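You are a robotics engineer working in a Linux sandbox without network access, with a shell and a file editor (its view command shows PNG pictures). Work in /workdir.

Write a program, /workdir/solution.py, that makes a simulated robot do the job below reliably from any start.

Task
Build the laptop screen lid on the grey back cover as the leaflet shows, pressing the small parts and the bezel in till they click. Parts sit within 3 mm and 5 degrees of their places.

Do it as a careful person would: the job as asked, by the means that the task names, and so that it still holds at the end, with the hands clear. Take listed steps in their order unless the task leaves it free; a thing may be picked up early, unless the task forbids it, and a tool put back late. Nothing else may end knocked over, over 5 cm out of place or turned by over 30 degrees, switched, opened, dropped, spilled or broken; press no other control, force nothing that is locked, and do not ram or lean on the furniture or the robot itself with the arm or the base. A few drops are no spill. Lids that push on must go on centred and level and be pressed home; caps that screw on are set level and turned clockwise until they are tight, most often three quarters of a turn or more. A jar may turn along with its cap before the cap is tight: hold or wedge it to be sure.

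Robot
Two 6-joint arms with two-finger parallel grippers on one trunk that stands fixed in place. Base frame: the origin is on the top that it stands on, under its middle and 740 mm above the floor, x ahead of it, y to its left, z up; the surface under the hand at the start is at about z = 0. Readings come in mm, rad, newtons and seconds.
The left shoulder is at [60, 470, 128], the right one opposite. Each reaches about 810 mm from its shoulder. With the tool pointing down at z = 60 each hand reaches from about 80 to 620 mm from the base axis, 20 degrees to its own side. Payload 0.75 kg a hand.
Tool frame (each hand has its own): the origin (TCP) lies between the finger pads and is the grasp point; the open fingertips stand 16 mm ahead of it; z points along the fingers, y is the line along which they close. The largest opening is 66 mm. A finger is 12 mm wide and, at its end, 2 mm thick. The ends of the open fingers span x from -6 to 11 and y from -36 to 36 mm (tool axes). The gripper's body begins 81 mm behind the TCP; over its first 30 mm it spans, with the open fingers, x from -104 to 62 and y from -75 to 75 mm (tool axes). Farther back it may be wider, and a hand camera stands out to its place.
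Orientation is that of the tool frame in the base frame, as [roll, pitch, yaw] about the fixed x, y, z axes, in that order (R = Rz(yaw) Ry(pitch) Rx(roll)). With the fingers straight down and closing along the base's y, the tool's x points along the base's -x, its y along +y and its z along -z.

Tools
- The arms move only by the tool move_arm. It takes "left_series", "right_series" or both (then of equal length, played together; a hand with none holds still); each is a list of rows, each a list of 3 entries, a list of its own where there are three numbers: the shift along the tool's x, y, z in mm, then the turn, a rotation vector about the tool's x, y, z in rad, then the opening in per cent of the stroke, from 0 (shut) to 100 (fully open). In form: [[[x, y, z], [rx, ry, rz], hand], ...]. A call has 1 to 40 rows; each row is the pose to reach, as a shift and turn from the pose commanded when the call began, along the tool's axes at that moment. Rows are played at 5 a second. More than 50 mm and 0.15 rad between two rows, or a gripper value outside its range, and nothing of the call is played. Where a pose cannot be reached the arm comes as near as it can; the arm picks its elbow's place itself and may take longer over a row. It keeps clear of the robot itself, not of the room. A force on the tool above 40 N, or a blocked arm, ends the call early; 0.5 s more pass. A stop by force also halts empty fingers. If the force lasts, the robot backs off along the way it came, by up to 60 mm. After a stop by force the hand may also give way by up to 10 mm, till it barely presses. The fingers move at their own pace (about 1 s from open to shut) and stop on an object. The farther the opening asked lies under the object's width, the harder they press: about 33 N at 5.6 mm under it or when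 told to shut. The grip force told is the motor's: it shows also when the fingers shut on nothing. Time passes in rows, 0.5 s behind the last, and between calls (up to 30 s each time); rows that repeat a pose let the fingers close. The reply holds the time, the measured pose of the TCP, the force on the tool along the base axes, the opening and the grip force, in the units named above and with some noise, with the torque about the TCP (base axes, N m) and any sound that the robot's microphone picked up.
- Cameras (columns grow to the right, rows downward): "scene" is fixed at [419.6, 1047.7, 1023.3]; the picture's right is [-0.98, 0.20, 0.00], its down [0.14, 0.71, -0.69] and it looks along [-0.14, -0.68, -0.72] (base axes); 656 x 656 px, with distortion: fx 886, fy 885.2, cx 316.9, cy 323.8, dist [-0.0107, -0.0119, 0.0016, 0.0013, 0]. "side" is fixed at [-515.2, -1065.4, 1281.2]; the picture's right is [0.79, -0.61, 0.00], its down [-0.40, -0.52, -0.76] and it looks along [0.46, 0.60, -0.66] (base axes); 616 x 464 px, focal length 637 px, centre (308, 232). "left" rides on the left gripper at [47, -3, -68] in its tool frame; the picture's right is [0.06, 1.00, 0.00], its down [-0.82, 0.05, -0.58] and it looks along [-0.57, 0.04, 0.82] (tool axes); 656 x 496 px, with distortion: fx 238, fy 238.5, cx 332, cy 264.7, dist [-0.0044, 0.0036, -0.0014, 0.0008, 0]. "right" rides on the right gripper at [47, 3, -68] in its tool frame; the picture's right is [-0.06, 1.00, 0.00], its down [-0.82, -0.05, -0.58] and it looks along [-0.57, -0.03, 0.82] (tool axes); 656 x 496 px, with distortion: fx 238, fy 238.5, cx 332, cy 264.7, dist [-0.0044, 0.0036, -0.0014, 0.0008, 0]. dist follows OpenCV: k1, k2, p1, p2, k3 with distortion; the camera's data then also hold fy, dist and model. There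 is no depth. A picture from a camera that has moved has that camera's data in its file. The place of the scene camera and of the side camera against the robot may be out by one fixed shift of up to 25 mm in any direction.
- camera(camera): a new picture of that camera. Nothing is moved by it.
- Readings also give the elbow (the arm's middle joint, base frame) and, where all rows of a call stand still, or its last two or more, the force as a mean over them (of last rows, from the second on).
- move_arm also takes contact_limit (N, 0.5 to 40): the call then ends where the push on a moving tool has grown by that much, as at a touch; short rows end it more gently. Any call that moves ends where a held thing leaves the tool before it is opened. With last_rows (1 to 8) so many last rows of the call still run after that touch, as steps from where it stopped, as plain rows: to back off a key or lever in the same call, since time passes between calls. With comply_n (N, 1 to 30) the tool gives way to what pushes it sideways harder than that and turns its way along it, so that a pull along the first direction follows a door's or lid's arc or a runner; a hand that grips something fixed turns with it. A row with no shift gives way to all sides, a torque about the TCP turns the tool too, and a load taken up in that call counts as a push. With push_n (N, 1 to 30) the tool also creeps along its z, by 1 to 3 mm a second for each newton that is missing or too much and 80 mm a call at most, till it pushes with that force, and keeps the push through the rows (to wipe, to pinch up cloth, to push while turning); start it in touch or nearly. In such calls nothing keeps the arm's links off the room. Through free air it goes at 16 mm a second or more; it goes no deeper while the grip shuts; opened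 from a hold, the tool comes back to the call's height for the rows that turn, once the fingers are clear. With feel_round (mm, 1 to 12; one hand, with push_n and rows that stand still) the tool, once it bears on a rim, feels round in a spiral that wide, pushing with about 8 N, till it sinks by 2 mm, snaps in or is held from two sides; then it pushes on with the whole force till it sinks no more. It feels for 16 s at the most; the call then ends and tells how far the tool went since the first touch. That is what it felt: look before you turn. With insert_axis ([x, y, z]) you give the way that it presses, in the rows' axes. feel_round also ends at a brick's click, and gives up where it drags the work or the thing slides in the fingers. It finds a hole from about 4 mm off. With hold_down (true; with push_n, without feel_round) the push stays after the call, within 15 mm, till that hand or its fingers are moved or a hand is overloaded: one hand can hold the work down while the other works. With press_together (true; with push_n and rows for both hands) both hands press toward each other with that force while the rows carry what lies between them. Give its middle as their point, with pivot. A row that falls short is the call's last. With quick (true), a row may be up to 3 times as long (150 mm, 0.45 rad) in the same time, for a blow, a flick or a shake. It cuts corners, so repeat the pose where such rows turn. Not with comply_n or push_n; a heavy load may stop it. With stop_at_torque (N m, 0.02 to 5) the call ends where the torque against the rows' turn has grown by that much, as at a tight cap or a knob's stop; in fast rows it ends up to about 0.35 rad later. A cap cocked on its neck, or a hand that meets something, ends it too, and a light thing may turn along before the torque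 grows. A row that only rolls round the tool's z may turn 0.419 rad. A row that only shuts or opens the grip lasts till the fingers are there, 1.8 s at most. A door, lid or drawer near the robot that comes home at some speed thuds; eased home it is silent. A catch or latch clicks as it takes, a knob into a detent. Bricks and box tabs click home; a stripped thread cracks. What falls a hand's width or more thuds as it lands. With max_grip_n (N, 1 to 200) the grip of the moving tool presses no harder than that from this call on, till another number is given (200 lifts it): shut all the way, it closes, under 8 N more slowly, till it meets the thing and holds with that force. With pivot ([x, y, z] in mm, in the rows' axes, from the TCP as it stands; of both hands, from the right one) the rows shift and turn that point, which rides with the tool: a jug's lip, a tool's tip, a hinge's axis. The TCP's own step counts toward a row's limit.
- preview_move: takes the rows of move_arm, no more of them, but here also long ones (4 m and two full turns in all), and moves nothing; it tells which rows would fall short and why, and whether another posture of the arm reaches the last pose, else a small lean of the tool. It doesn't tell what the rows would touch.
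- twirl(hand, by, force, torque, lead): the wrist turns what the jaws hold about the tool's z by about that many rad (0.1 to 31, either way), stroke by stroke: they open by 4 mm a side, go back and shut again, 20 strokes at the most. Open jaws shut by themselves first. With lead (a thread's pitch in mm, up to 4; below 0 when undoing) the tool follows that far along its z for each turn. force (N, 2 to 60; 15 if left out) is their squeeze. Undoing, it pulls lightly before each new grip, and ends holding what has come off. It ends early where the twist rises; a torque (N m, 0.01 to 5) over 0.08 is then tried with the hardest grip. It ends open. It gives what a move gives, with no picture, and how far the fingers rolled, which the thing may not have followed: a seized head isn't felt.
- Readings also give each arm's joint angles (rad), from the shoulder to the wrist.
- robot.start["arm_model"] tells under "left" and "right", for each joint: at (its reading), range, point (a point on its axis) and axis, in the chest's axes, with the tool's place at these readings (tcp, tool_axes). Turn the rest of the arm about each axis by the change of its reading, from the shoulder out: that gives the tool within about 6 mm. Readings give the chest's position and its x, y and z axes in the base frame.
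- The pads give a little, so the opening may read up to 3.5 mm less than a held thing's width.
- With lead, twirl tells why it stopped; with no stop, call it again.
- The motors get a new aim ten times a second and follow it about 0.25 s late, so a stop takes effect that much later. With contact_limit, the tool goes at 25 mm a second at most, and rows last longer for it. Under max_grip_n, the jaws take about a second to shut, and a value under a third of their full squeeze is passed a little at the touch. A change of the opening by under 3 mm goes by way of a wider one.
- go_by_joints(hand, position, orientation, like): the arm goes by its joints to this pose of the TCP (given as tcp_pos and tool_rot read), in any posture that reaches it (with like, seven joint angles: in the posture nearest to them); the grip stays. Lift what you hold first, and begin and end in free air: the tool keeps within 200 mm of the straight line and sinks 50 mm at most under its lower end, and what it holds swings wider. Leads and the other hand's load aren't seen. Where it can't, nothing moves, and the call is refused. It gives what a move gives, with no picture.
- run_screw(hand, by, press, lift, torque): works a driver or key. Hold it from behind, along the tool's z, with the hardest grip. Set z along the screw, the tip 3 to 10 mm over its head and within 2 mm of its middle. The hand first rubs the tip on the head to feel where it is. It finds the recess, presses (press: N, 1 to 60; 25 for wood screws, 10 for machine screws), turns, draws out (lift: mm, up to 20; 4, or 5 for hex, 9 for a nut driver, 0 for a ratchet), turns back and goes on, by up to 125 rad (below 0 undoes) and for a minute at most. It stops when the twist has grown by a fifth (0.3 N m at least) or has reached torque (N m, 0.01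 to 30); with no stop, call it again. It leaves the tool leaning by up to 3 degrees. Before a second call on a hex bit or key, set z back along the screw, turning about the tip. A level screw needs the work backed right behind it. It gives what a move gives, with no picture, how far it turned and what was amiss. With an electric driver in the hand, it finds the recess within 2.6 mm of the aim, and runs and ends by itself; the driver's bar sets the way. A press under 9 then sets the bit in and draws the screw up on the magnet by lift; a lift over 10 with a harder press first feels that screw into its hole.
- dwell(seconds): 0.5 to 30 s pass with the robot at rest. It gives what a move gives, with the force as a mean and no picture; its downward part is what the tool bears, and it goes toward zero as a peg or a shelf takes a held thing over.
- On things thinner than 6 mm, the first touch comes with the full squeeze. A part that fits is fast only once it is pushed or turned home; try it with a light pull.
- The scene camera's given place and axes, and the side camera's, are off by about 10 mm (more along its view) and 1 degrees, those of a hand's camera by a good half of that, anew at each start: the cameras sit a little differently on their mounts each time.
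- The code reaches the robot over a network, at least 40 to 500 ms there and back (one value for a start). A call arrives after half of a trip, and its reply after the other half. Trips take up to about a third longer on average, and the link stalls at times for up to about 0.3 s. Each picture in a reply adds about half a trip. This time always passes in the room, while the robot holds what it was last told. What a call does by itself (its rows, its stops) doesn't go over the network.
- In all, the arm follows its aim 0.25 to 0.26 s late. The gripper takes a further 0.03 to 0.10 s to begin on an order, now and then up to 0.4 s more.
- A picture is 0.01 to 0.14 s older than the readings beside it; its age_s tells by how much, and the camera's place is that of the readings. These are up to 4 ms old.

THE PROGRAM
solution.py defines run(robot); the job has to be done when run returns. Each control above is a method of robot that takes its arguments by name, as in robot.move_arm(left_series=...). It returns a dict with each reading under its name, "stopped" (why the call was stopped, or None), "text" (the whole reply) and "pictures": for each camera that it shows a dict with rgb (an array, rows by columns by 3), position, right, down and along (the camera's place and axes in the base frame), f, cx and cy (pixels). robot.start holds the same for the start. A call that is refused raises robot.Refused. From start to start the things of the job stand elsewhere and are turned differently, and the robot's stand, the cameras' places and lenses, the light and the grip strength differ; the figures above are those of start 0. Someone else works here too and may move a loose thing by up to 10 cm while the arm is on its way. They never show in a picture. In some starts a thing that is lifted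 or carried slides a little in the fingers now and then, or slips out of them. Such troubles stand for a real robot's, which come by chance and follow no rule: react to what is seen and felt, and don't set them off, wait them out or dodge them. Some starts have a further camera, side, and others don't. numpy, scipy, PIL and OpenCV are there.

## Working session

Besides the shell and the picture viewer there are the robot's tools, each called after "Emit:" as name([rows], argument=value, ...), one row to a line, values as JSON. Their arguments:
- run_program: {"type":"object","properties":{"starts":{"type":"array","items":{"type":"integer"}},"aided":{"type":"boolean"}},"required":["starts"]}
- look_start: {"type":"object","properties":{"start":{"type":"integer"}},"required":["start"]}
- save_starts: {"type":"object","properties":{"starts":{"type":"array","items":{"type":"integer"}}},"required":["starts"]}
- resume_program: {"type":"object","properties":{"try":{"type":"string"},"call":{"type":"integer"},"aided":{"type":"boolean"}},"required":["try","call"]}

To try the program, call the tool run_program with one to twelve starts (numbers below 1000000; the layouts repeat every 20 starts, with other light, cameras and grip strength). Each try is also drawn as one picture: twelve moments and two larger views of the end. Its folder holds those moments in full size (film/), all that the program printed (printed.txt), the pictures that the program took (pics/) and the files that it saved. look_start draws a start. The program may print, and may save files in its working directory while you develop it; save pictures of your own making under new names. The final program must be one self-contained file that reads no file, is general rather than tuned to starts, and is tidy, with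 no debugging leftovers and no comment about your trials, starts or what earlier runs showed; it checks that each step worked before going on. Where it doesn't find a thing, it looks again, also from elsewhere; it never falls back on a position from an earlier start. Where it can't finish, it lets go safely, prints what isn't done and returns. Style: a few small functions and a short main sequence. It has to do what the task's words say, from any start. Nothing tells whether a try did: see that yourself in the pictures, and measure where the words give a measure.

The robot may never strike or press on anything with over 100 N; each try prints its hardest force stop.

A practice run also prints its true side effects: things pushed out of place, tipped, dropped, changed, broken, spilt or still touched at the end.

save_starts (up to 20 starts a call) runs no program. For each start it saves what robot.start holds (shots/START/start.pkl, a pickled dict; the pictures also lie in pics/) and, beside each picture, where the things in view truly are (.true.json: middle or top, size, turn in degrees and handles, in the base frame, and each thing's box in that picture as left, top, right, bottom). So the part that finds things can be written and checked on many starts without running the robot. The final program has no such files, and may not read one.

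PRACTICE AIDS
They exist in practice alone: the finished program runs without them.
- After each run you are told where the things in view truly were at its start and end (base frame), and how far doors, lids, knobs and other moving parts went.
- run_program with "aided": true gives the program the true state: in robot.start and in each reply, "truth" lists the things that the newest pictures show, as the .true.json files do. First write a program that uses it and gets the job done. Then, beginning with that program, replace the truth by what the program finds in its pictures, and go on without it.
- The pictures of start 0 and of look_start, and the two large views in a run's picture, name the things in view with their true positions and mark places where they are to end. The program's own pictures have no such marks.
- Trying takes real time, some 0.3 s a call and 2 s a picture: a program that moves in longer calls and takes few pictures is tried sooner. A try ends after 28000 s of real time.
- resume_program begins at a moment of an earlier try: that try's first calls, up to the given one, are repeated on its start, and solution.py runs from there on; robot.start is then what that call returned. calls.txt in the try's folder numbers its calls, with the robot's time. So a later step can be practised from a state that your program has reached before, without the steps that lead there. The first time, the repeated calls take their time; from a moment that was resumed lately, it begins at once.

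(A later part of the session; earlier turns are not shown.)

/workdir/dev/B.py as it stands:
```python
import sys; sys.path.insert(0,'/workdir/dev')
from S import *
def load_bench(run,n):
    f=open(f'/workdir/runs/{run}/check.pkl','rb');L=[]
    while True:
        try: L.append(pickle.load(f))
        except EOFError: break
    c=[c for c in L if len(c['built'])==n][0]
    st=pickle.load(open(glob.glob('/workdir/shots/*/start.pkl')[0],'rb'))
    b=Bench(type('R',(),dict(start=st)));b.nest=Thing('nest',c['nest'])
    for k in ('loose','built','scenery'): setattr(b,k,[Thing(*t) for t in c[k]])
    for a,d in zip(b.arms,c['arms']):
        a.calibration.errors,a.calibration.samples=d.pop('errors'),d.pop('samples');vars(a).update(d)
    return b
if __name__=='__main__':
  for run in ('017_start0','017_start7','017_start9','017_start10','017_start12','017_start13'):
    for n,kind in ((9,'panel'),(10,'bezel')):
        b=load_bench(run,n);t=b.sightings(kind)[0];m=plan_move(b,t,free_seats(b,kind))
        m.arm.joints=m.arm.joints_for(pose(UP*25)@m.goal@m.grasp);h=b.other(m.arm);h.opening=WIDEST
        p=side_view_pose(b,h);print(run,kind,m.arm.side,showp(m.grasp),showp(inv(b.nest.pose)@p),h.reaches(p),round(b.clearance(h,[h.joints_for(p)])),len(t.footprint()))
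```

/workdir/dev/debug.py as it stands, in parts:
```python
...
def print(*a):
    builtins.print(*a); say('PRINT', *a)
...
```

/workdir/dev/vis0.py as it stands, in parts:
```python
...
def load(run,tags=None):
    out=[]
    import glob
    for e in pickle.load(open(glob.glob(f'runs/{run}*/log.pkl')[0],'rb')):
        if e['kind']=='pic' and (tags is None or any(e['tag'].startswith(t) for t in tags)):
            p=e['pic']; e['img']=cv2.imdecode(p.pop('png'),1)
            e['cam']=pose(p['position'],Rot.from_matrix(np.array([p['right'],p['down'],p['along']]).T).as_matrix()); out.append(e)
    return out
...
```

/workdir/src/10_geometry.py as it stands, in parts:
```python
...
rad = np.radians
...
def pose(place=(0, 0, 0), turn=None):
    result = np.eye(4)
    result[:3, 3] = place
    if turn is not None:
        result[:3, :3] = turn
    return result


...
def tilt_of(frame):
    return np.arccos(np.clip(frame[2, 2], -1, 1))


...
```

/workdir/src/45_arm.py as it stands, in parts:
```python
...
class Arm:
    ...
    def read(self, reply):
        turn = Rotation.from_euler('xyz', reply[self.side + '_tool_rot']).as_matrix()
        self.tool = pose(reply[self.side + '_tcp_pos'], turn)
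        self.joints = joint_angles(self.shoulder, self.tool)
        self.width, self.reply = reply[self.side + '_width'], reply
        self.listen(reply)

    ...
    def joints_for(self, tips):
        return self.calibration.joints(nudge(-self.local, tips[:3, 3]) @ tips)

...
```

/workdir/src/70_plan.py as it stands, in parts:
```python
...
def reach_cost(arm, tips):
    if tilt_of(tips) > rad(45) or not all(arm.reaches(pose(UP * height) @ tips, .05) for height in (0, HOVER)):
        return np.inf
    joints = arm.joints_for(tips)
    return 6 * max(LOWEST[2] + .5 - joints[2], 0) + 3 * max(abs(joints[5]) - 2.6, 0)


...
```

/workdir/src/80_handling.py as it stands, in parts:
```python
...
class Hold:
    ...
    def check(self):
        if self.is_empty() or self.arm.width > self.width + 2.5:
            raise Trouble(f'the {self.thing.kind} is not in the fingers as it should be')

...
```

Emit:
run_program(starts=[1,3,5,8,9,10,11,16,18], aided=true)

```text
start 1: the program ran to its end; ended at 747 s after 352 calls; force stops 0; side effects: none; picture: runs/039_start1/film.png
truly, at the start (base frame, mm): new display panel middle [312.0, 199.0, 26.0], turned 104.0 degrees; left lid hinge middle [518.0, 51.0, 5.0], turned -180.0 degrees; hinge cap middle [90.0, 27.0, 4.0], turned -48.0 degrees; copper aerial middle [182.0, -108.0, 3.0], turned -94.0 degrees; white wire clip middle [201.0, -33.0, 3.0], turned 65.0 degrees; right lid hinge middle [396.0, -496.0, 5.0], turned -178.0 degrees; hinge cap middle [109.0, -193.0, 4.0], turned 139.0 degrees; copper aerial middle [524.0, -282.0, 3.0], turned -80.0 degrees; white wire clip middle [142.0, 61.0, 3.0], turned -39.0 degrees; green webcam board middle [486.0, 215.0, 3.0], turned 42.0 degrees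; pink microphone middle [150.0, -342.0, 3.0], turned 122.0 degrees; gold lid catch middle [195.0, -198.0, 3.0], turned -16.0 degrees; new black bezel middle [378.0, -415.0, 17.0], turned 0.0 degrees; red bumper middle [392.0, 425.0, 4.0], turned 2.0 degrees; red bumper middle [424.0, -386.0, 4.0], turned 148.0 degrees; grey back cover middle [363.0, -50.0, 11.0], turned -90.0 degrees
truly, at the end (base frame, mm): new display panel middle [351.0, 564.0, 11.0], turned -180.0 degrees; left lid hinge middle [309.0, 66.0, 14.0], turned -90.0 degrees; hinge cap middle [253.0, 62.0, 16.0], turned -90.0 degrees; copper aerial middle [182.0, -108.0, 3.0], turned -94.0 degrees; white wire clip middle [201.0, -33.0, 3.0], turned 65.0 degrees; right lid hinge middle [309.0, -166.0, 14.0], turned -90.0 degrees; hinge cap middle [253.0, -162.0, 16.0], turned 90.0 degrees; copper aerial middle [524.0, -282.0, 3.0], turned -80.0 degrees; white wire clip middle [142.0, 61.0, 3.0], turned -39.0 degrees; green webcam board middle [486.0, 215.0, 3.0], turned 42.0 degrees; pink microphone middle [150.0, -342.0, 3.0], turned 122.0 degrees; gold lid catch middle [195.0, -198.0, 3.0], turned -16.0 degrees; new black bezel middle [398.0, -465.0, 15.0], turned 60.0 degrees; red bumper middle [392.0, 425.0, 4.0], turned 2.0 degrees; red bumper middle [424.0, -386.0, 4.0], turned 148.0 degrees; drive caddy middle [388.0, 750.0, 43.0], turned -90.0 degrees
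toppled cap 1 1
fitted cap
the cap does not go into its seat
fitted cap

start 3: the program ran to its end; ended at 895 s after 457 calls; force stops 0; side effects: none; picture: runs/039_start3/film.png
truly, at the start (base frame, mm): new display panel middle [152.0, 114.0, 15.0], turned -85.0 degrees; left lid hinge middle [518.0, 0.0, 5.0], turned -180.0 degrees; hinge cap middle [456.0, 103.0, 4.0], turned 6.0 degrees; copper aerial middle [288.0, 143.0, 3.0], turned 151.0 degrees; white wire clip middle [332.0, 112.0, 3.0], turned 129.0 degrees; right lid hinge middle [518.0, -200.0, 5.0], turned 0.0 degrees; hinge cap middle [188.0, -98.0, 4.0], turned -7.0 degrees; copper aerial middle [385.0, -459.0, 3.0], turned -127.0 degrees; white wire clip middle [516.0, -307.0, 3.0], turned -41.0 degrees; pink microphone middle [284.0, -307.0, 3.0], turned 148.0 degrees; gold lid catch middle [188.0, -285.0, 3.0], turned 40.0 degrees; new black bezel middle [378.0, -465.0, 17.0], turned 0.0 degrees; red bumper middle [375.0, 114.0, 4.0], turned -65.0 degrees; red bumper middle [149.0, -168.0, 4.0], turned 156.0 degrees; grey back cover middle [363.0, -100.0, 11.0], turned -90.0 degrees; screen lid leaflet middle [649.0, -100.0, 133.0], turned -90.0 degrees
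truly, at the end (base frame, mm): new display panel middle [382.0, 446.0, 11.0], turned -120.0 degrees; left lid hinge middle [518.0, 0.0, 5.0], turned -180.0 degrees; hinge cap middle [456.0, 103.0, 4.0], turned 6.0 degrees; copper aerial middle [288.0, 143.0, 3.0], turned 151.0 degrees; white wire clip middle [332.0, 112.0, 3.0], turned 129.0 degrees; right lid hinge middle [518.0, -200.0, 5.0], turned 0.0 degrees; hinge cap middle [188.0, -98.0, 4.0], turned -7.0 degrees; copper aerial middle [385.0, -459.0, 3.0], turned -127.0 degrees; white wire clip middle [516.0, -307.0, 3.0], turned -41.0 degrees; green webcam board middle [146.0, 39.0, 3.0], turned -72.0 degrees; pink microphone middle [454.0, -55.0, 12.0], turned -90.0 degrees; gold lid catch middle [454.0, -147.0, 12.0], turned -90.0 degrees; new black bezel middle [376.0, -464.0, 17.0], turned 0.0 degrees; red bumper middle [375.0, 114.0, 4.0], turned -65.0 degrees; red bumper middle [149.0, -168.0, 4.0], turned 156.0 degrees; mini computer leaflet middle [649.0, 700.0, 133.0], turned -90.0 degrees
toppled catch 2 2
the catch did not click
the catch is not in the fingers as it should be
the catch does not sit in its seat
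the catch did not click
fitted catch
the right arm was stopped: stopped in row 28 (right hand): the arm was blocked (arm near the robot's body); the commanded pose is now the measured one
the right arm was stopped: out of reach
toppled microphone drop 0
fitted microphone

start 5: the program ran to its end; ended at 1176 s after 573 calls; force stops 2, the hardest at 48 N; side effects: none; picture: runs/039_start5/film.png
truly, at the start (base frame, mm): new display panel middle [360.0, 388.0, 22.0], turned 171.0 degrees; left lid hinge middle [468.0, 51.0, 5.0], turned -180.0 degrees; hinge cap middle [134.0, 17.0, 4.0], turned 146.0 degrees; copper aerial middle [192.0, 222.0, 3.0], turned -72.0 degrees; white wire clip middle [170.0, -171.0, 3.0], turned 33.0 degrees; right lid hinge middle [523.0, -368.0, 5.0], turned -97.0 degrees; hinge cap middle [233.0, -249.0, 4.0], turned 41.0 degrees; copper aerial middle [182.0, -270.0, 3.0], turned 77.0 degrees; white wire clip middle [351.0, -264.0, 3.0], turned 142.0 degrees; green webcam board middle [263.0, 179.0, 3.0], turned -43.0 degrees; pink microphone middle [335.0, -365.0, 3.0], turned -87.0 degrees; gold lid catch middle [460.0, -194.0, 3.0], turned 77.0 degrees; new black bezel middle [328.0, -415.0, 17.0], turned 0.0 degrees; red bumper middle [86.0, -17.0, 4.0], turned -33.0 degrees; red bumper middle [419.0, -274.0, 4.0], turned 73.0 degrees; grey back cover middle [313.0, -50.0, 11.0], turned -90.0 degrees
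truly, at the end (base frame, mm): new display panel middle [354.0, 498.0, 11.0], turned 120.0 degrees; left lid hinge middle [468.0, 51.0, 5.0], turned -180.0 degrees; hinge cap middle [134.0, 17.0, 4.0], turned 146.0 degrees; copper aerial middle [192.0, 222.0, 3.0], turned -72.0 degrees; white wire clip middle [225.0, 6.0, 12.0], turned -90.0 degrees; right lid hinge middle [523.0, -368.0, 5.0], turned -97.0 degrees; hinge cap middle [233.0, -249.0, 4.0], turned 41.0 degrees; copper aerial middle [182.0, -270.0, 3.0], turned 77.0 degrees; white wire clip middle [225.0, -105.0, 12.0], turned 90.0 degrees; green webcam board middle [263.0, 179.0, 3.0], turned -43.0 degrees; pink microphone middle [335.0, -365.0, 3.0], turned -87.0 degrees; gold lid catch middle [460.0, -194.0, 3.0], turned 77.0 degrees; new black bezel middle [350.0, -458.0, 15.0], turned -60.0 degrees; red bumper middle [86.0, -17.0, 4.0], turned -33.0 degrees; red bumper middle [419.0, -274.0, 4.0], turned 73.0 degrees; thumb nut middle [338.0, 682.0, 63.0], turned -90.0 degrees
toppled clip 1 1
fitted clip
the clip did not click
the clip does not sit in its seat
the clip did not click
the right arm was stopped: stopped in row 8 (right hand): the force on the tool passed its limit at 41 N (the readings are from after the stop); the commanded pose is now the measured one
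the clip is not in the fingers as it should be
the fingers did not get down beside the clip
the clip is not where it was seen
the left arm was stopped: stopped in row 7 (left hand): the force on the tool passed its limit at 48 N (the readings are from after the stop); the commanded pose is now the measured one
the clip is not in the fingers as it should be
the clip is not where it was seen
the clip is not where it was seen
the clip could not be fitted
not fitted: right hinge, aerial, aerial, microphone, webcam, catch, clip, clip, panel, bezel, cap, cap, bumper, bumper

start 8: the program ran to its end; ended at 703 s after 303 calls; force stops 0; side effects: none; picture: runs/039_start8/film.png
truly, at the start (base frame, mm): new display panel middle [403.0, 396.0, 20.0], turned -85.0 degrees; left lid hinge middle [518.0, 100.0, 5.0], turned -180.0 degrees; hinge cap middle [428.0, 211.0, 4.0], turned -112.0 degrees; copper aerial middle [176.0, 267.0, 3.0], turned 13.0 degrees; white wire clip middle [147.0, 35.0, 3.0], turned -123.0 degrees; right lid hinge middle [518.0, -100.0, 5.0], turned 0.0 degrees; hinge cap middle [345.0, -335.0, 4.0], turned -149.0 degrees; copper aerial middle [119.0, -175.0, 3.0], turned 160.0 degrees; white wire clip middle [341.0, -246.0, 3.0], turned -93.0 degrees; green webcam board middle [212.0, 47.0, 3.0], turned 95.0 degrees; pink microphone middle [396.0, -256.0, 3.0], turned 174.0 degrees; gold lid catch middle [424.0, -201.0, 3.0], turned 154.0 degrees; new black bezel middle [377.0, -382.0, 14.0], turned -2.0 degrees; red bumper middle [276.0, 211.0, 4.0], turned -148.0 degrees; red bumper middle [305.0, -187.0, 4.0], turned 164.0 degrees; grey back cover middle [363.0, 0.0, 11.0], turned -90.0 degrees
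truly, at the end (base frame, mm): new display panel middle [403.0, 396.0, 20.0], turned -85.0 degrees; left lid hinge middle [518.0, 100.0, 5.0], turned -180.0 degrees; hinge cap middle [428.0, 211.0, 4.0], turned -112.0 degrees; copper aerial middle [454.0, 86.0, 12.0], turned 90.0 degrees; white wire clip middle [147.0, 35.0, 3.0], turned -123.0 degrees; right lid hinge middle [518.0, -100.0, 5.0], turned 0.0 degrees; hinge cap middle [345.0, -335.0, 4.0], turned -149.0 degrees; copper aerial middle [455.0, -84.0, 12.0], turned 90.0 degrees; white wire clip middle [341.0, -246.0, 3.0], turned -93.0 degrees; green webcam board middle [212.0, 47.0, 3.0], turned 95.0 degrees; pink microphone middle [396.0, -256.0, 3.0], turned 174.0 degrees; gold lid catch middle [424.0, -201.0, 3.0], turned 154.0 degrees; new black bezel middle [377.0, -474.0, 10.0], turned 0.0 degrees; red bumper middle [276.0, 211.0, 4.0], turned -148.0 degrees; red bumper middle [305.0, -187.0, 4.0], turned 164.0 degrees; blue air duct middle [411.0, 800.0, 27.0], turned -90.0 degrees
toppled aerial 1 1
the aerial is not where it was seen
fitted aerial
the fingers met something over the aerial
the fingers met something over the aerial
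the aerial is not in the fingers as it should be
the fingers met something over the aerial
the fingers met something over the aerial
fitted aerial

start 9: the program ran to its end; ended at 627 s after 261 calls; force stops 0; side effects: none; picture: runs/039_start9/film.png
truly, at the start (base frame, mm): new display panel middle [235.0, 320.0, 21.0], turned -5.0 degrees; left lid hinge middle [518.0, 100.0, 5.0], turned -180.0 degrees; hinge cap middle [188.0, -125.0, 4.0], turned -58.0 degrees; copper aerial middle [491.0, 257.0, 3.0], turned -73.0 degrees; white wire clip middle [408.0, 277.0, 3.0], turned 135.0 degrees; right lid hinge middle [281.0, -189.0, 5.0], turned -90.0 degrees; hinge cap middle [204.0, 31.0, 4.0], turned 168.0 degrees; copper aerial middle [518.0, -322.0, 3.0], turned 67.0 degrees; white wire clip middle [515.0, -236.0, 3.0], turned 88.0 degrees; green webcam board middle [192.0, 136.0, 3.0], turned 17.0 degrees; pink microphone middle [155.0, -169.0, 3.0], turned 89.0 degrees; gold lid catch middle [423.0, -192.0, 3.0], turned -79.0 degrees; new black bezel middle [342.0, -389.0, 14.0], turned 1.0 degrees; red bumper middle [200.0, -56.0, 4.0], turned 165.0 degrees; grey back cover middle [363.0, 0.0, 11.0], turned -90.0 degrees; screen lid leaflet middle [649.0, 0.0, 133.0], turned -90.0 degrees
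truly, at the end (base frame, mm): new display panel middle [235.0, 320.0, 21.0], turned -5.0 degrees; left lid hinge middle [518.0, 100.0, 5.0], turned -180.0 degrees; hinge cap middle [188.0, -125.0, 4.0], turned -58.0 degrees; copper aerial middle [491.0, 257.0, 3.0], turned -73.0 degrees; white wire clip middle [408.0, 277.0, 3.0], turned 135.0 degrees; right lid hinge middle [281.0, -189.0, 5.0], turned -90.0 degrees; hinge cap middle [204.0, 31.0, 4.0], turned 168.0 degrees; copper aerial middle [518.0, -322.0, 3.0], turned 67.0 degrees; white wire clip middle [515.0, -236.0, 3.0], turned 88.0 degrees; green webcam board middle [454.0, 0.0, 12.0], turned -91.0 degrees; pink microphone middle [454.0, 46.0, 12.0], turned -90.0 degrees; gold lid catch middle [423.0, -192.0, 3.0], turned -79.0 degrees; new black bezel middle [342.0, -389.0, 14.0], turned 1.0 degrees; red bumper middle [200.0, -56.0, 4.0], turned 165.0 degrees; thumb nut middle [388.0, 732.0, 63.0], turned -90.0 degrees; red brace middle [388.0, 800.0, 52.0], turned -90.0 degrees
toppled webcam 2 2
fitted webcam
toppled microphone 1 1
fitted microphone

start 10: the program ran to its end; ended at 745 s after 343 calls; force stops 0; side effects: none; picture: runs/039_start10/film.png
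truly, at the start (base frame, mm): new display panel middle [321.0, 162.0, 26.0], turned 127.0 degrees; left lid hinge middle [518.0, 151.0, 5.0], turned -180.0 degrees; hinge cap middle [169.0, 69.0, 4.0], turned 61.0 degrees; copper aerial middle [156.0, 181.0, 3.0], turned 165.0 degrees; white wire clip middle [528.0, 368.0, 3.0], turned 163.0 degrees; right lid hinge middle [518.0, -50.0, 5.0], turned 0.0 degrees; hinge cap middle [146.0, 7.0, 4.0], turned -10.0 degrees; copper aerial middle [416.0, -272.0, 3.0], turned 137.0 degrees; white wire clip middle [211.0, 88.0, 3.0], turned -135.0 degrees; green webcam board middle [188.0, 282.0, 3.0], turned 178.0 degrees; pink microphone middle [296.0, -145.0, 3.0], turned -104.0 degrees; gold lid catch middle [206.0, -129.0, 3.0], turned -169.0 degrees; new black bezel middle [378.0, -315.0, 17.0], turned 0.0 degrees; red bumper middle [83.0, 91.0, 4.0], turned -104.0 degrees; red bumper middle [180.0, -98.0, 4.0], turned -66.0 degrees; grey back cover middle [363.0, 50.0, 11.0], turned -90.0 degrees
truly, at the end (base frame, mm): new display panel middle [385.0, 651.0, 11.0], turned 180.0 degrees; left lid hinge middle [308.0, 166.0, 14.0], turned -90.0 degrees; hinge cap middle [252.0, 162.0, 16.0], turned -90.0 degrees; copper aerial middle [156.0, 181.0, 3.0], turned 165.0 degrees; white wire clip middle [528.0, 368.0, 3.0], turned 163.0 degrees; right lid hinge middle [308.0, -66.0, 14.0], turned -90.0 degrees; hinge cap middle [252.0, -62.0, 16.0], turned 90.0 degrees; copper aerial middle [416.0, -272.0, 3.0], turned 137.0 degrees; white wire clip middle [211.0, 88.0, 3.0], turned -135.0 degrees; green webcam board middle [188.0, 282.0, 3.0], turned 178.0 degrees; pink microphone middle [296.0, -145.0, 3.0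], turned -104.0 degrees; gold lid catch middle [206.0, -129.0, 3.0], turned -169.0 degrees; new black bezel middle [378.0, -315.0, 17.0], turned 0.0 degrees; red bumper middle [83.0, 91.0, 4.0], turned -104.0 degrees; red bumper middle [180.0, -98.0, 4.0], turned -66.0 degrees; thumb nut middle [388.0, 782.0, 63.0], turned -90.0 degrees
toppled cap 2 2
fitted cap
the cap does not go into its seat
fitted cap

start 11: the program ran to its end; ended at 1064 s after 444 calls; force stops 0; side effects: none; picture: runs/039_start11/film.png
truly, at the start (base frame, mm): new display panel middle [330.0, 192.0, 26.0], turned -43.0 degrees; left lid hinge middle [468.0, 150.0, 5.0], turned -180.0 degrees; hinge cap middle [93.0, 39.0, 4.0], turned -150.0 degrees; copper aerial middle [315.0, 337.0, 3.0], turned -50.0 degrees; right lid hinge middle [468.0, -50.0, 5.0], turned 0.0 degrees; hinge cap middle [303.0, -155.0, 4.0], turned -122.0 degrees; copper aerial middle [441.0, -215.0, 3.0], turned -119.0 degrees; white wire clip middle [264.0, -179.0, 3.0], turned -46.0 degrees; green webcam board middle [80.0, 182.0, 3.0], turned -20.0 degrees; pink microphone middle [412.0, -158.0, 3.0], turned 12.0 degrees; gold lid catch middle [117.0, -213.0, 3.0], turned -79.0 degrees; new black bezel middle [328.0, -315.0, 17.0], turned 0.0 degrees; red bumper middle [147.0, -50.0, 4.0], turned 107.0 degrees; red bumper middle [202.0, -194.0, 4.0], turned 80.0 degrees; grey back cover middle [313.0, 50.0, 11.0], turned -90.0 degrees; screen lid leaflet middle [601.0, 33.0, 133.0], turned -90.0 degrees
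truly, at the end (base frame, mm): new display panel middle [299.0, 608.0, 11.0], turned -30.0 degrees; left lid hinge middle [258.0, 166.0, 14.0], turned -90.0 degrees; hinge cap middle [188.0, -123.0, 6.0], turned 110.0 degrees; copper aerial middle [315.0, 337.0, 3.0], turned -50.0 degrees; white wire clip middle [334.0, 264.0, 3.0], turned 174.0 degrees; right lid hinge middle [258.0, -65.0, 14.0], turned -90.0 degrees; hinge cap middle [202.0, -62.0, 16.0], turned 90.0 degrees; copper aerial middle [441.0, -215.0, 3.0], turned -119.0 degrees; white wire clip middle [264.0, -179.0, 3.0], turned -46.0 degrees; green webcam board middle [80.0, 182.0, 3.0], turned -20.0 degrees; pink microphone middle [412.0, -158.0, 3.0], turned 12.0 degrees; gold lid catch middle [117.0, -213.0, 3.0], turned -79.0 degrees; new black bezel middle [338.0, -344.0, 17.0], turned 120.0 degrees; red bumper middle [147.0, -50.0, 4.0], turned 107.0 degrees; red bumper middle [202.0, -194.0, 4.0], turned 80.0 degrees; thumb nut middle [338.0, 782.0, 63.0], turned -90.0 degrees
the left hinge is not where it was seen
toppled cap drop 1
fitted cap
the cap is not where it was seen
the cap is not where it was seen
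the cap is not in the fingers as it should be
the cap is not where it was seen
the cap is not where it was seen
the cap is not where it was seen
the cap is not where it was seen
the cap is not where it was seen
the cap is not where it was seen
the cap is not where it was seen
the cap is not where it was seen
the cap cannot be set aside
the cap cannot be set aside
the cap cannot be set aside
the cap cannot be set aside
the cap could not be fitted
not fitted: aerial, microphone, webcam, catch, clip, clip, panel, bezel, cap, cap, bumper, bumper

start 16: the program ran to its end; ended at 652 s after 313 calls; force stops 0; side effects: none; picture: runs/039_start16/film.png
truly, at the start (base frame, mm): new display panel middle [178.0, 244.0, 22.0], turned -129.0 degrees; left lid hinge middle [333.0, 388.0, 5.0], turned 35.0 degrees; hinge cap middle [66.0, 145.0, 4.0], turned 160.0 degrees; copper aerial middle [466.0, 170.0, 3.0], turned 179.0 degrees; right lid hinge middle [468.0, -50.0, 5.0], turned 0.0 degrees; hinge cap middle [327.0, -247.0, 4.0], turned 137.0 degrees; copper aerial middle [50.0, -158.0, 3.0], turned -153.0 degrees; white wire clip middle [384.0, -159.0, 3.0], turned 84.0 degrees; green webcam board middle [453.0, 254.0, 3.0], turned -157.0 degrees; pink microphone middle [355.0, -197.0, 3.0], turned -79.0 degrees; gold lid catch middle [312.0, -158.0, 3.0], turned -71.0 degrees; new black bezel middle [328.0, -315.0, 17.0], turned 0.0 degrees; red bumper middle [52.0, 46.0, 4.0], turned -165.0 degrees; grey back cover middle [313.0, 50.0, 11.0], turned -90.0 degrees; screen lid leaflet middle [599.0, 50.0, 133.0], turned -90.0 degrees
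truly, at the end (base frame, mm): new display panel middle [329.0, 608.0, 11.0], turned -180.0 degrees; left lid hinge middle [333.0, 388.0, 5.0], turned 35.0 degrees; hinge cap middle [66.0, 145.0, 4.0], turned 160.0 degrees; copper aerial middle [466.0, 170.0, 3.0], turned 179.0 degrees; white wire clip middle [225.0, -6.0, 12.0], turned 90.0 degrees; right lid hinge middle [468.0, -50.0, 5.0], turned 0.0 degrees; hinge cap middle [327.0, -247.0, 4.0], turned 137.0 degrees; copper aerial middle [50.0, -158.0, 3.0], turned -153.0 degrees; white wire clip middle [224.0, 104.0, 12.0], turned 91.0 degrees; green webcam board middle [453.0, 254.0, 3.0], turned -157.0 degrees; pink microphone middle [355.0, -197.0, 3.0], turned -79.0 degrees; gold lid catch middle [312.0, -158.0, 3.0], turned -71.0 degrees; new black bezel middle [328.0, -315.0, 17.0], turned 0.0 degrees; red bumper middle [152.0, 199.0, 4.0], turned -172.0 degrees; red bumper middle [52.0, 46.0, 4.0], turned -165.0 degrees; thumb nut middle [338.0, 782.0, 63.0], turned -90.0 degrees
toppled clip 2 2
the clip did not click
the clip did not click
fitted clip
fitted clip

start 18: the program ran to its end; ended at 878 s after 385 calls; force stops 0; side effects: none; picture: runs/039_start18/film.png
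truly, at the start (base frame, mm): new display panel middle [355.0, 74.0, 26.0], turned 15.0 degrees; left lid hinge middle [518.0, 101.0, 5.0], turned -180.0 degrees; hinge cap middle [303.0, 224.0, 4.0], turned 166.0 degrees; copper aerial middle [104.0, -15.0, 3.0], turned -134.0 degrees; white wire clip middle [107.0, 34.0, 3.0], turned -28.0 degrees; right lid hinge middle [455.0, -225.0, 5.0], turned -85.0 degrees; hinge cap middle [249.0, -235.0, 4.0], turned -14.0 degrees; copper aerial middle [347.0, -191.0, 3.0], turned 122.0 degrees; white wire clip middle [391.0, -347.0, 3.0], turned 17.0 degrees; green webcam board middle [428.0, 234.0, 3.0], turned 169.0 degrees; pink microphone middle [226.0, -67.0, 3.0], turned -33.0 degrees; gold lid catch middle [500.0, -330.0, 3.0], turned 25.0 degrees; new black bezel middle [378.0, -365.0, 17.0], turned 0.0 degrees; red bumper middle [174.0, 173.0, 4.0], turned 42.0 degrees; red bumper middle [197.0, -131.0, 4.0], turned 90.0 degrees; grey back cover middle [363.0, 0.0, 11.0], turned -90.0 degrees
truly, at the end (base frame, mm): new display panel middle [383.0, 599.0, 11.0], turned 0.0 degrees; left lid hinge middle [518.0, 101.0, 5.0], turned -180.0 degrees; hinge cap middle [303.0, 224.0, 4.0], turned 166.0 degrees; copper aerial middle [454.0, 86.0, 12.0], turned -90.0 degrees; white wire clip middle [107.0, 34.0, 3.0], turned -28.0 degrees; right lid hinge middle [455.0, -225.0, 5.0], turned -85.0 degrees; hinge cap middle [249.0, -235.0, 4.0], turned -14.0 degrees; copper aerial middle [455.0, -84.0, 12.0], turned -90.0 degrees; white wire clip middle [391.0, -347.0, 3.0], turned 17.0 degrees; green webcam board middle [428.0, 234.0, 3.0], turned 169.0 degrees; pink microphone middle [226.0, -67.0, 3.0],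 turned -33.0 degrees; gold lid catch middle [500.0, -330.0, 3.0], turned 25.0 degrees; new black bezel middle [378.0, -365.0, 17.0], turned 0.0 degrees; red bumper middle [174.0, 173.0, 4.0], turned 42.0 degrees; red bumper middle [197.0, -131.0, 4.0], turned 90.0 degrees; thumb nut middle [388.0, 732.0, 63.0], turned -90.0 degrees
the fingers met something over the aerial
toppled aerial 2 2
fitted aerial
fitted aerial
```

```bash
cd /workdir; f(){ awk '/PRINT fitted/{p=1} p' runs/039_start$1/out.txt | grep -E "== move|PRINT|ATTITUDE|^\S+ \S+ loose" | python3 -c "
import sys,re
last=None
for l in sys.stdin:
    if ' loose ' in l:
        s=' '.join(re.findall(r'$2 \S+ [\d.~-]+',l))
        if s!=last: print(l.split()[0],'L',s.replace('$2 ','')[:110])
        last=s
    else: print(re.sub(r'\s+',' ',l).replace(' 0. 0. ',' ')[:135])
"; }; f 11 cap | head -48; echo; f 5 clip | sed -n 8,40p; grep -B7 "arm was blocked" runs/039_start3/out.txt | cut -c1-170 | head -8
```

```text
[161 367s] PRINT fitted cap 
[164 L -124,-174 1.5~1
[174 400s] == move cap right 4.8 grasp [ 2. -0. 7.1 0. 38. 180. ] from [ 188. -124.9 -0.2 0. -0. 21.8] to [ 217.7 -148.8 3.3 -0. 76. -0
[177 414s] ATTITUDE cap 1 [0.44, 0.45, 0.38] 
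[177 414s] PRINT the cap is not where it was seen 
[179 L -125,-174 1.0~1
[183 L -125,-173 1.2~1
[202 L -125,-174 1.8~1
[202 464s] == move cap right 7.5 grasp [ 2. -0. 7.1 0. 38. 180. ] from [ 187.9 -124.5 -0. 0. -0. 19.6] to [ 212.2 -148.8 3.3 -0. 76. -0
[206 483s] ATTITUDE cap 1 [0.45, 0.48, 0.39] 
[206 483s] PRINT the cap is not where it was seen 
[208 L -125,-174 1.0~1
[212 L -124,-173 1.2~1 37,-143 1.0~76
[212 500s] == move cap left 12.5 grasp [-1.6 0. 6.6 0. 30. 0. ] from [349.6 -94.2 9.4 -0. -0. 93.6] to [202.2 161.2 12. -0.1] 
[215 510s] == move cap right 23.1 grasp [0. 0. 4.6 0. ] from [352.6 -92. 9.4 0.2 0.1 91.7] to [ 234.9 -143.2 0. 89.9] 
[218 L -124,-173 1.2~1 40,-141 1.0~79
[224 530s] PRINT the cap is not in the fingers as it should be 
[229 L -124,-173 1.2~1
[252 L -125,-175 1.9~2 -5,282 1.1~363
[252 579s] == move cap right 11.4 grasp [ 2. -0. 7.1 0. 38. 180. ] from [ 187.7 -125.3 -0.1 0. -0. 19.5] to [ 212.2 -148.8 3.3 -0. 76. 
[256 599s] ATTITUDE cap 1 [0.43, 0.47, 0.37] 
[256 599s] PRINT the cap is not where it was seen 
[258 L -5,282 1.1~363
[262 L -125,-173 1.2~1 -5,282 1.1~363
[262 618s] == move cap left 9.3 grasp [ 1. -0. 6. 0. 20. 180.] from [308.5 330.7 0. -0. -0. 40.8] to [202.2 161.2 12. -0.1] 
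[265 629s] ATTITUDE cap 1 [0.5, 0.55, 0.44] 
[265 629s] == move cap left 13.4 grasp [ 2. -0. 7.1 0. 38. 180. ] from [314.9 336.1 0. -0. 0. 39.2] to [207.4 265.9 3.3 -0. 76. 29.9] 
[267 L -125,-173 1.2~1
[267 634s] ATTITUDE cap 1 [0.47, 0.79, 0.41] 
[267 634s] PRINT the cap is not where it was seen 
[285 L -125,-174 1.7~1
[304 L -126,-175 1.7~2 10,-460 1.0~256
[304 699s] == move bezel right 0.5 grasp [-86. 0. 6. -90.] from [ 329. -315.3 14.1 -0.5 0. 90. ] to [ 349.6 -382.4 8. 89.9] 
[306 L -126,-175 1.7~2 13,-460 1.2~257
[325 L -128,-164 1.7~9 32,-528 1.4~326 13,-460 1.2~257
[327 L -127,-163 1.7~10 32,-528 1.4~326 13,-460 1.2~257
[329 752s] == move bezel right 3.6 grasp [-86. 0. 6. -90.] from [ 343.8 -378.9 8.9 -0.8 -3.7 89.8] to [ 373. -394. 8. 149.9] 
[331 L -127,-163 1.7~10 29,-524 1.4~322 13,-460 1.2~257 29,-507 1.2~305
[348 L -127,-163 1.7~10 29,-524 1.4~322 186,-350 1.3~243 13,-460 1.2~257 29,-507 1.2~305
[350 L -124,-170 1.7~4 29,-524 1.4~322 186,-350 1.3~243 13,-460 1.2~257 29,-507 1.2~305
[352 L -124,-170 1.7~4 29,-524 1.4~322 -55,-548 1.4~347 186,-350 1.3~243 13,-460 1.2~257 29,-507 1.2~305 -54,-516 1.0
[352 798s] == move cap right 9.0 grasp [0. 0. 4.6 0. ] from [ 340.6 -475.2 11.2 -0. 0. 89.2] to [142.7 0. 0. 89.9] 
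[354 805s] ATTITUDE cap 0 [0.07, 0.02, 0.01] 
[354 805s] PRINT the cap is not where it was seen 
[360 L -124,-170 1.7~4 -55,-548 1.4~347 186,-350 1.3~243 13,-460 1.2~257 29,-507 1.2~305 -54,-516 1.0~315
[362 L -124,-170 1.7~4 -55,-548 1.4~347 186,-350 1.3~243 -55,-511 1.3~310 13,-460 1.2~257 29,-507 1.2~305
[364 L -124,-170 1.7~4 -55,-548 1.4~347 186,-350 1.3~243 -56,-505 1.3~305 13,-460 1.2~257 29,-507 1.2~305 37,-588 1.1
[364 835s] == move bezel right 4.0 grasp [-86. -0.5 6.7 0. 10. 90. ] from [ 369.9 -395.4 9.6 -1.3 -3.4 150.1] to [ 338. -347.4 8. -150.

[154 L -52,-225 1.6~1 -69,-263 1.2~35 -106,-58 1.2~73 100,-81 1.0~147 105,295 1.0~306
[154 365s] ATTITUDE clip 0 [0.7, 0.46, 0.64] 
[192 428s] PRINT the clip did not click 
[196 436s] == move clip right 23.7 grasp [0. 0. 3.6 0. ] from [221.4 -86.5 9.7 -2.8] to [221.4 -86.5 9. -2.8] 
[198 L -89,-55 1.6~1 -69,-263 1.2~35 -106,-58 1.2~16 100,-81 1.0~147 105,295 1.0~306
[218 473s] PRINT the clip does not sit in its seat 
[218 473s] == move clip right 25.2 grasp [ 3.6 180. ] from [223.8 -84.4 10.5 -0.1 0. -2.9] to [221.4 -86.5 9. -2.8] 
[220 L -86,-53 1.7~0 -69,-263 1.2~35 -106,-58 1.2~17 100,-81 1.0~147 105,295 1.0~306
[259 538s] PRINT the clip did not click 
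[259 538s] == move bezel right 0.7 grasp [-86. 0. 6. -90.] from [ 310.6 -401.6 12.3 -0.4 -0.4 87.3] to [ 333.4 -446.6 8. 27.2] 
[261 L -89,-55 1.7~0 -69,-263 1.2~35 -106,-58 1.2~13 100,-81 1.0~147 105,295 1.0~306
[283 590s] == move clip right 21.4 grasp [ 3.6 -90. ] from [ 230.8 -295.3 -0. -0. 0. 87.9] to [221.4 -86.5 9. 177.2] 
[285 595s] ATTITUDE clip 1 [0.6, 0.52, 0.54] 
[286 599s] PRINT the right arm was stopped: stopped in row 8 (right hand): the force on the tool passed its limit at 41 N (the readings
[292 609s] == move clip right 35.6 grasp [ 3.6 -90. ] from [204.2 -88.7 5.6 -0. -0. 176.2] to [221.4 -86.5 9. 177.2] 
[294 L -89,-55 1.7~0 -69,-261 1.2~33 -106,-58 1.2~13 100,-81 1.0~147 105,295 1.0~306
[294 617s] == move clip left 28.5 grasp [ -0. 0.5 4.3 0. 10. -90. ] from [202.2 -87.5 5.7 0. 0.1 177. ] to [212.6 184.1 0. 177.2] 
[297 L -89,-55 1.7~0 -69,-261 1.2~33 -108,-57 1.2~15 100,-81 1.0~147 105,295 1.0~306
[313 653s] PRINT the clip is not in the fingers as it should be 
[316 L -89,-55 1.7~0 -69,-261 1.2~33 100,-81 1.0~147 105,295 1.0~306
[320 667s] == move clip right 34.2 grasp [ 3.6 90. ] from [ 409.1 -121.3 5.4 0. -0. -0.3] to [221.4 -86.5 9. -2.8] 
[323 676s] == move clip right 30.1 grasp [ 3.6 90. ] from [ 403.2 -119.9 5.4 -0. -0.2 -2.1] to [ 190.4 -294.8 0. -2.8] 
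[325 L -89,-55 1.7~0 -69,-261 1.2~33 95,-79 1.0~146 105,295 1.0~306
[339 697s] PRINT the fingers did not get down beside the clip 
[340 699s] == move clip left 26.0 grasp [-0. -1. 5. 0. 20. 90.] from [431.4 253.5 0. -0. -0. 176.1] to [221.4 -86.5 9. -2.8] 
[343 L -89,-55 1.7~0 -69,-261 1.2~33 94,-81 1.0~145 105,295 1.0~306
[343 707s] ATTITUDE clip 0 [0.47, 0.43, 0.41] 
[343 707s] PRINT the clip is not where it was seen 
[349 L -89,-55 1.7~0 -69,-261 1.2~33 94,-81 1.0~145
[371 L -89,-55 1.7~0 -69,-261 1.2~33 105,60 1.0~193 94,-81 1.0~145 -67,526 1.0~469 105,296 1.0~307
[371 768s] == move clip left 37.9 grasp [-0. -1. 5. 0. 20. 90.] from [419.9 18.5 5.5 -0. -0. -0.5] to [221.4 -86.5 9. -2.8] 
[373 781s] == move clip left 32.6 grasp [-0. -1. 5. 0. 20. 90.] from [419.9 18.5 5.5 -0. -0. -0.5] to [212.6 184.1 0. -2.8] 
[375 L -89,-55 1.7~0 -69,-261 1.2~33 105,60 1.1~193 94,-81 1.0~145 -67,526 1.0~469 105,296 1.0~307
[353 708s]  see microphone 353 0.58/7 [-0.2  0.1  0.  -0.  -0.   0. ] [ -78.7 -206.3   28.6    0.1   -0.1   58.5]
[353 708s]  TRUE microphone [ -79. -206.   29.    0.    0. -122.] tilt 0 [29.0, 35.0] est-true [ 0.4 -0.3 -0.4] cover [array([ 0., -1.])]
[353 708s] travel right [ 256.7 -315.5   22.6   -0.    -0.1 -177.9] [36.] off [0, 0]
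[356 716s] press 0 [-3.5 -2.3  0.5 -1.1  1.5 -0.1] [-1.6, 0.0, 2.5] 8.0
[357 718s] press 2 [-3.5 -2.3  0.3 -1.1  1.5 -0.1] [-1.3, -1.7, 6.1] 8.0
[360 722s] == move microphone right 11.3 grasp [  2.   -0.    5.1   0.   38.  180. ] from [ 252.5 -317.9    0.4    1.7    1.    92.3] to [ 257.6 -317.8    4.6   -0.    76
[360 722s] travel right [ 252.6 -315.8   45.4   -2.2   36.9  -89. ] [23.] off [0, 0]
[361 729s]   TEXT stopped in row 28 (right hand): the arm was blocked (arm near the robot's body); the commanded pose is now the measured one
```

```bash
cd /workdir && grep -A8 "arm was blocked" runs/039_start3/out.txt | cut -c1-170 | sed -n 3,10p; grep -n "LOWEST\b.*=\|HIGHEST.*=" src/40*; sed -n '/def reaches/,/^$/p' src/45_arm.py; cat > dev/att5.py <<'E'
from B import *
import re
for run in sorted(d.split('/')[-1] for d in glob.glob('/workdir/runs/039_*')):
    f=open(f'/workdir/runs/{run}/check.pkl','rb');n=len(pickle.load(f)['built']);b=load_bench(run,n);seen=set()
    T=open(f'/workdir/runs/{run}/out.txt').read().splitlines()
    for i,l in enumerate(T):
        m=re.search(r'travel (\w+) \[(.*?)\]',l)
        if not m: continue
        v=np.array(m[2].split(),float);P=pose(v[:3],Rotation.from_euler('xyz',rad(v[3:])).as_matrix())
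        if 35<np.degrees(tilt_of(P))<41 and v[2]<60:
            a=b.arms[m[1]=='right'];q=a.joints_for(P);seen.add((round(q[2],1),round(q[3],1),round(q[4],1),round(q[5],1),round(reach_cost(a,P),1),'STOP'*('TEXT stopped' in T[i+1])))
    print(run[9:],' '.join(','.join(map(str,s)) for s in sorted(seen)))
E
cd dev; python3 att5.py
```

```text
[362 730s] == move microphone right 14.0 grasp [  2.   -0.    5.1   0.   38.  180. ] from [ 252.5 -317.9    0.4    1.7    1.    92.3] to [ 257.6 -317.8    4.6   -0.    76
[362 730s] travel right [ 252.6 -315.8   45.4   -2.2   36.9  -89. ] [27.] off [0, 0]
[363 732s]   TEXT right hand out of reach, approached as far as the arm can: row 1 (row 1: the arm would meet the robot's body; short by 4.0 mm and 0.07 rad)
[363 732s] PRINT the right arm was stopped: out of reach
[364 733s] == move microphone right 15.0 grasp [ 0.   0.   2.6  0.   0.  90. ] from [ 252.5 -317.9    0.4    1.7    1.    92.3] to [ 256.2 -315.5    0.     0.     0.    9
[364 733s] travel right [ 252.6 -317.9   43.     1.    -1.7 -177.7] [23.] off [0, 0]
[366 740s]  fix right 366 0.67/130 [-0.5  0.1  0.6  0.1  0.1 -0.3]
[366 740s]  see bezel 366 0.76/179 [-1.2 -0.3  0.4 -0.2 -0.  -0.2] [  12.8 -364.6   11.9    0.3    0.1   89.9]
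6:LOWEST = np.array([-2.9, -1.7, .47, -1.5, .25, -2.97])
7:HIGHEST = np.array([2.9, 1.17, 2.95, 1.5, 2.14, 2.97])
    def reaches(self, tips, margin=0.):
        joints = self.joints_for(tips)
        return bool(np.all((joints > LOWEST + margin) & (joints < HIGHEST - margin)))
Traceback (most recent call last):
  File "/workdir/dev/att5.py", line 4, in <module>
    f=open(f'/workdir/runs/{run}/check.pkl','rb');n=len(pickle.load(f)['built']);b=load_bench(run,n);seen=set()
FileNotFoundError: [Errno 2] No such file or directory: '/workdir/runs/039_start1/check.pkl'
```

```bash
cd /workdir/dev && sed -i "s|    f=open(f'/workdir/runs/{run}/check.pkl.*|    b=load_bench('036_start215',1);seen=set()|" att5.py && python3 att5.py | sed 's/np.float64//g' | cut -c1-420
```

```text
1 1.8,-0.6,1.3,2.3,0, 1.9,0.7,1.2,1.0,0, 1.9,0.7,1.3,0.9,0, 1.9,0.7,1.3,1.0,0,
10 1.7,0.3,1.6,0.5,0, 1.7,0.4,1.6,0.5,0, 1.8,0.3,1.6,0.5,0, 1.8,0.4,1.6,0.5,0, 2.4,-1.0,0.8,2.0,0,
11 0.9,-0.2,2.1,-0.4,inf, 1.2,0.3,0.7,-0.5,0, 2.3,-1.0,0.8,-1.3,0, 2.3,-0.9,0.8,-1.3,0, 2.3,0.8,1.0,1.0,0,
16 1.2,0.4,1.7,-2.5,0, 1.9,0.5,1.4,0.6,0, 2.2,-0.6,1.3,2.5,0, 2.3,-0.9,0.9,-1.0,0, 2.3,-0.9,0.9,2.1,0, 2.3,0.7,1.2,0.8,0, 2.6,0.9,0.9,1.1,0,
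18 1.9,0.6,1.3,-2.4,0, 1.9,0.6,1.3,0.7,0, 2.1,-0.8,1.1,2.2,0, 2.1,-0.7,1.1,-1.0,0, 2.1,-0.7,1.1,2.2,0, 2.4,-0.9,0.8,-1.3,0,
3 2.2,0.5,1.3,-2.7,0.2, 2.3,0.5,1.3,-2.7,0.2, 2.4,-0.6,1.2,-0.6,0, 2.4,-0.6,1.2,2.5,0, 2.4,0.6,1.2,-2.4,0, 2.5,0.6,1.1,-2.4,0, 2.5,0.7,1.1,0.7,0, 2.6,-0.8,1.0,-0.9,0, 2.6,0.8,0.9,1.0,0, 2.6,0.8,0.9,1.0,0,STOP 2.8,-1.0,0.8,-1.2,0,
5 1.9,-0.3,1.4,-0.4,0, 1.9,-0.3,1.5,-0.4,0, 2.6,1.0,0.7,-1.9,0, 2.7,1.0,0.7,-1.9,0,
8 1.5,-0.8,0.9,-1.6,0, 1.9,-0.5,1.3,2.5,0, 2.0,-0.5,1.3,2.5,0, 2.3,0.8,0.9,1.0,0, 2.3,0.8,1.0,0.9,0, 2.3,0.8,1.0,1.0,0, 2.5,1.0,0.6,1.3,0,
9 1.3,0.1,1.9,0.1,0, 1.5,0.3,1.7,0.4,0, 1.6,0.3,1.7,0.4,0, 1.6,0.3,1.7,0.5,0, 2.0,0.4,1.4,-2.7,0.2, 2.0,0.4,1.4,-2.7,0.3, 2.0,0.4,1.4,-2.7,0.4, 2.1,0.6,1.3,0.7,0, 2.4,-1.1,0.7,1.9,0, 2.5,-1.0,0.8,2.1,0, 2.6,-1.0,0.8,-1.0,0,
```

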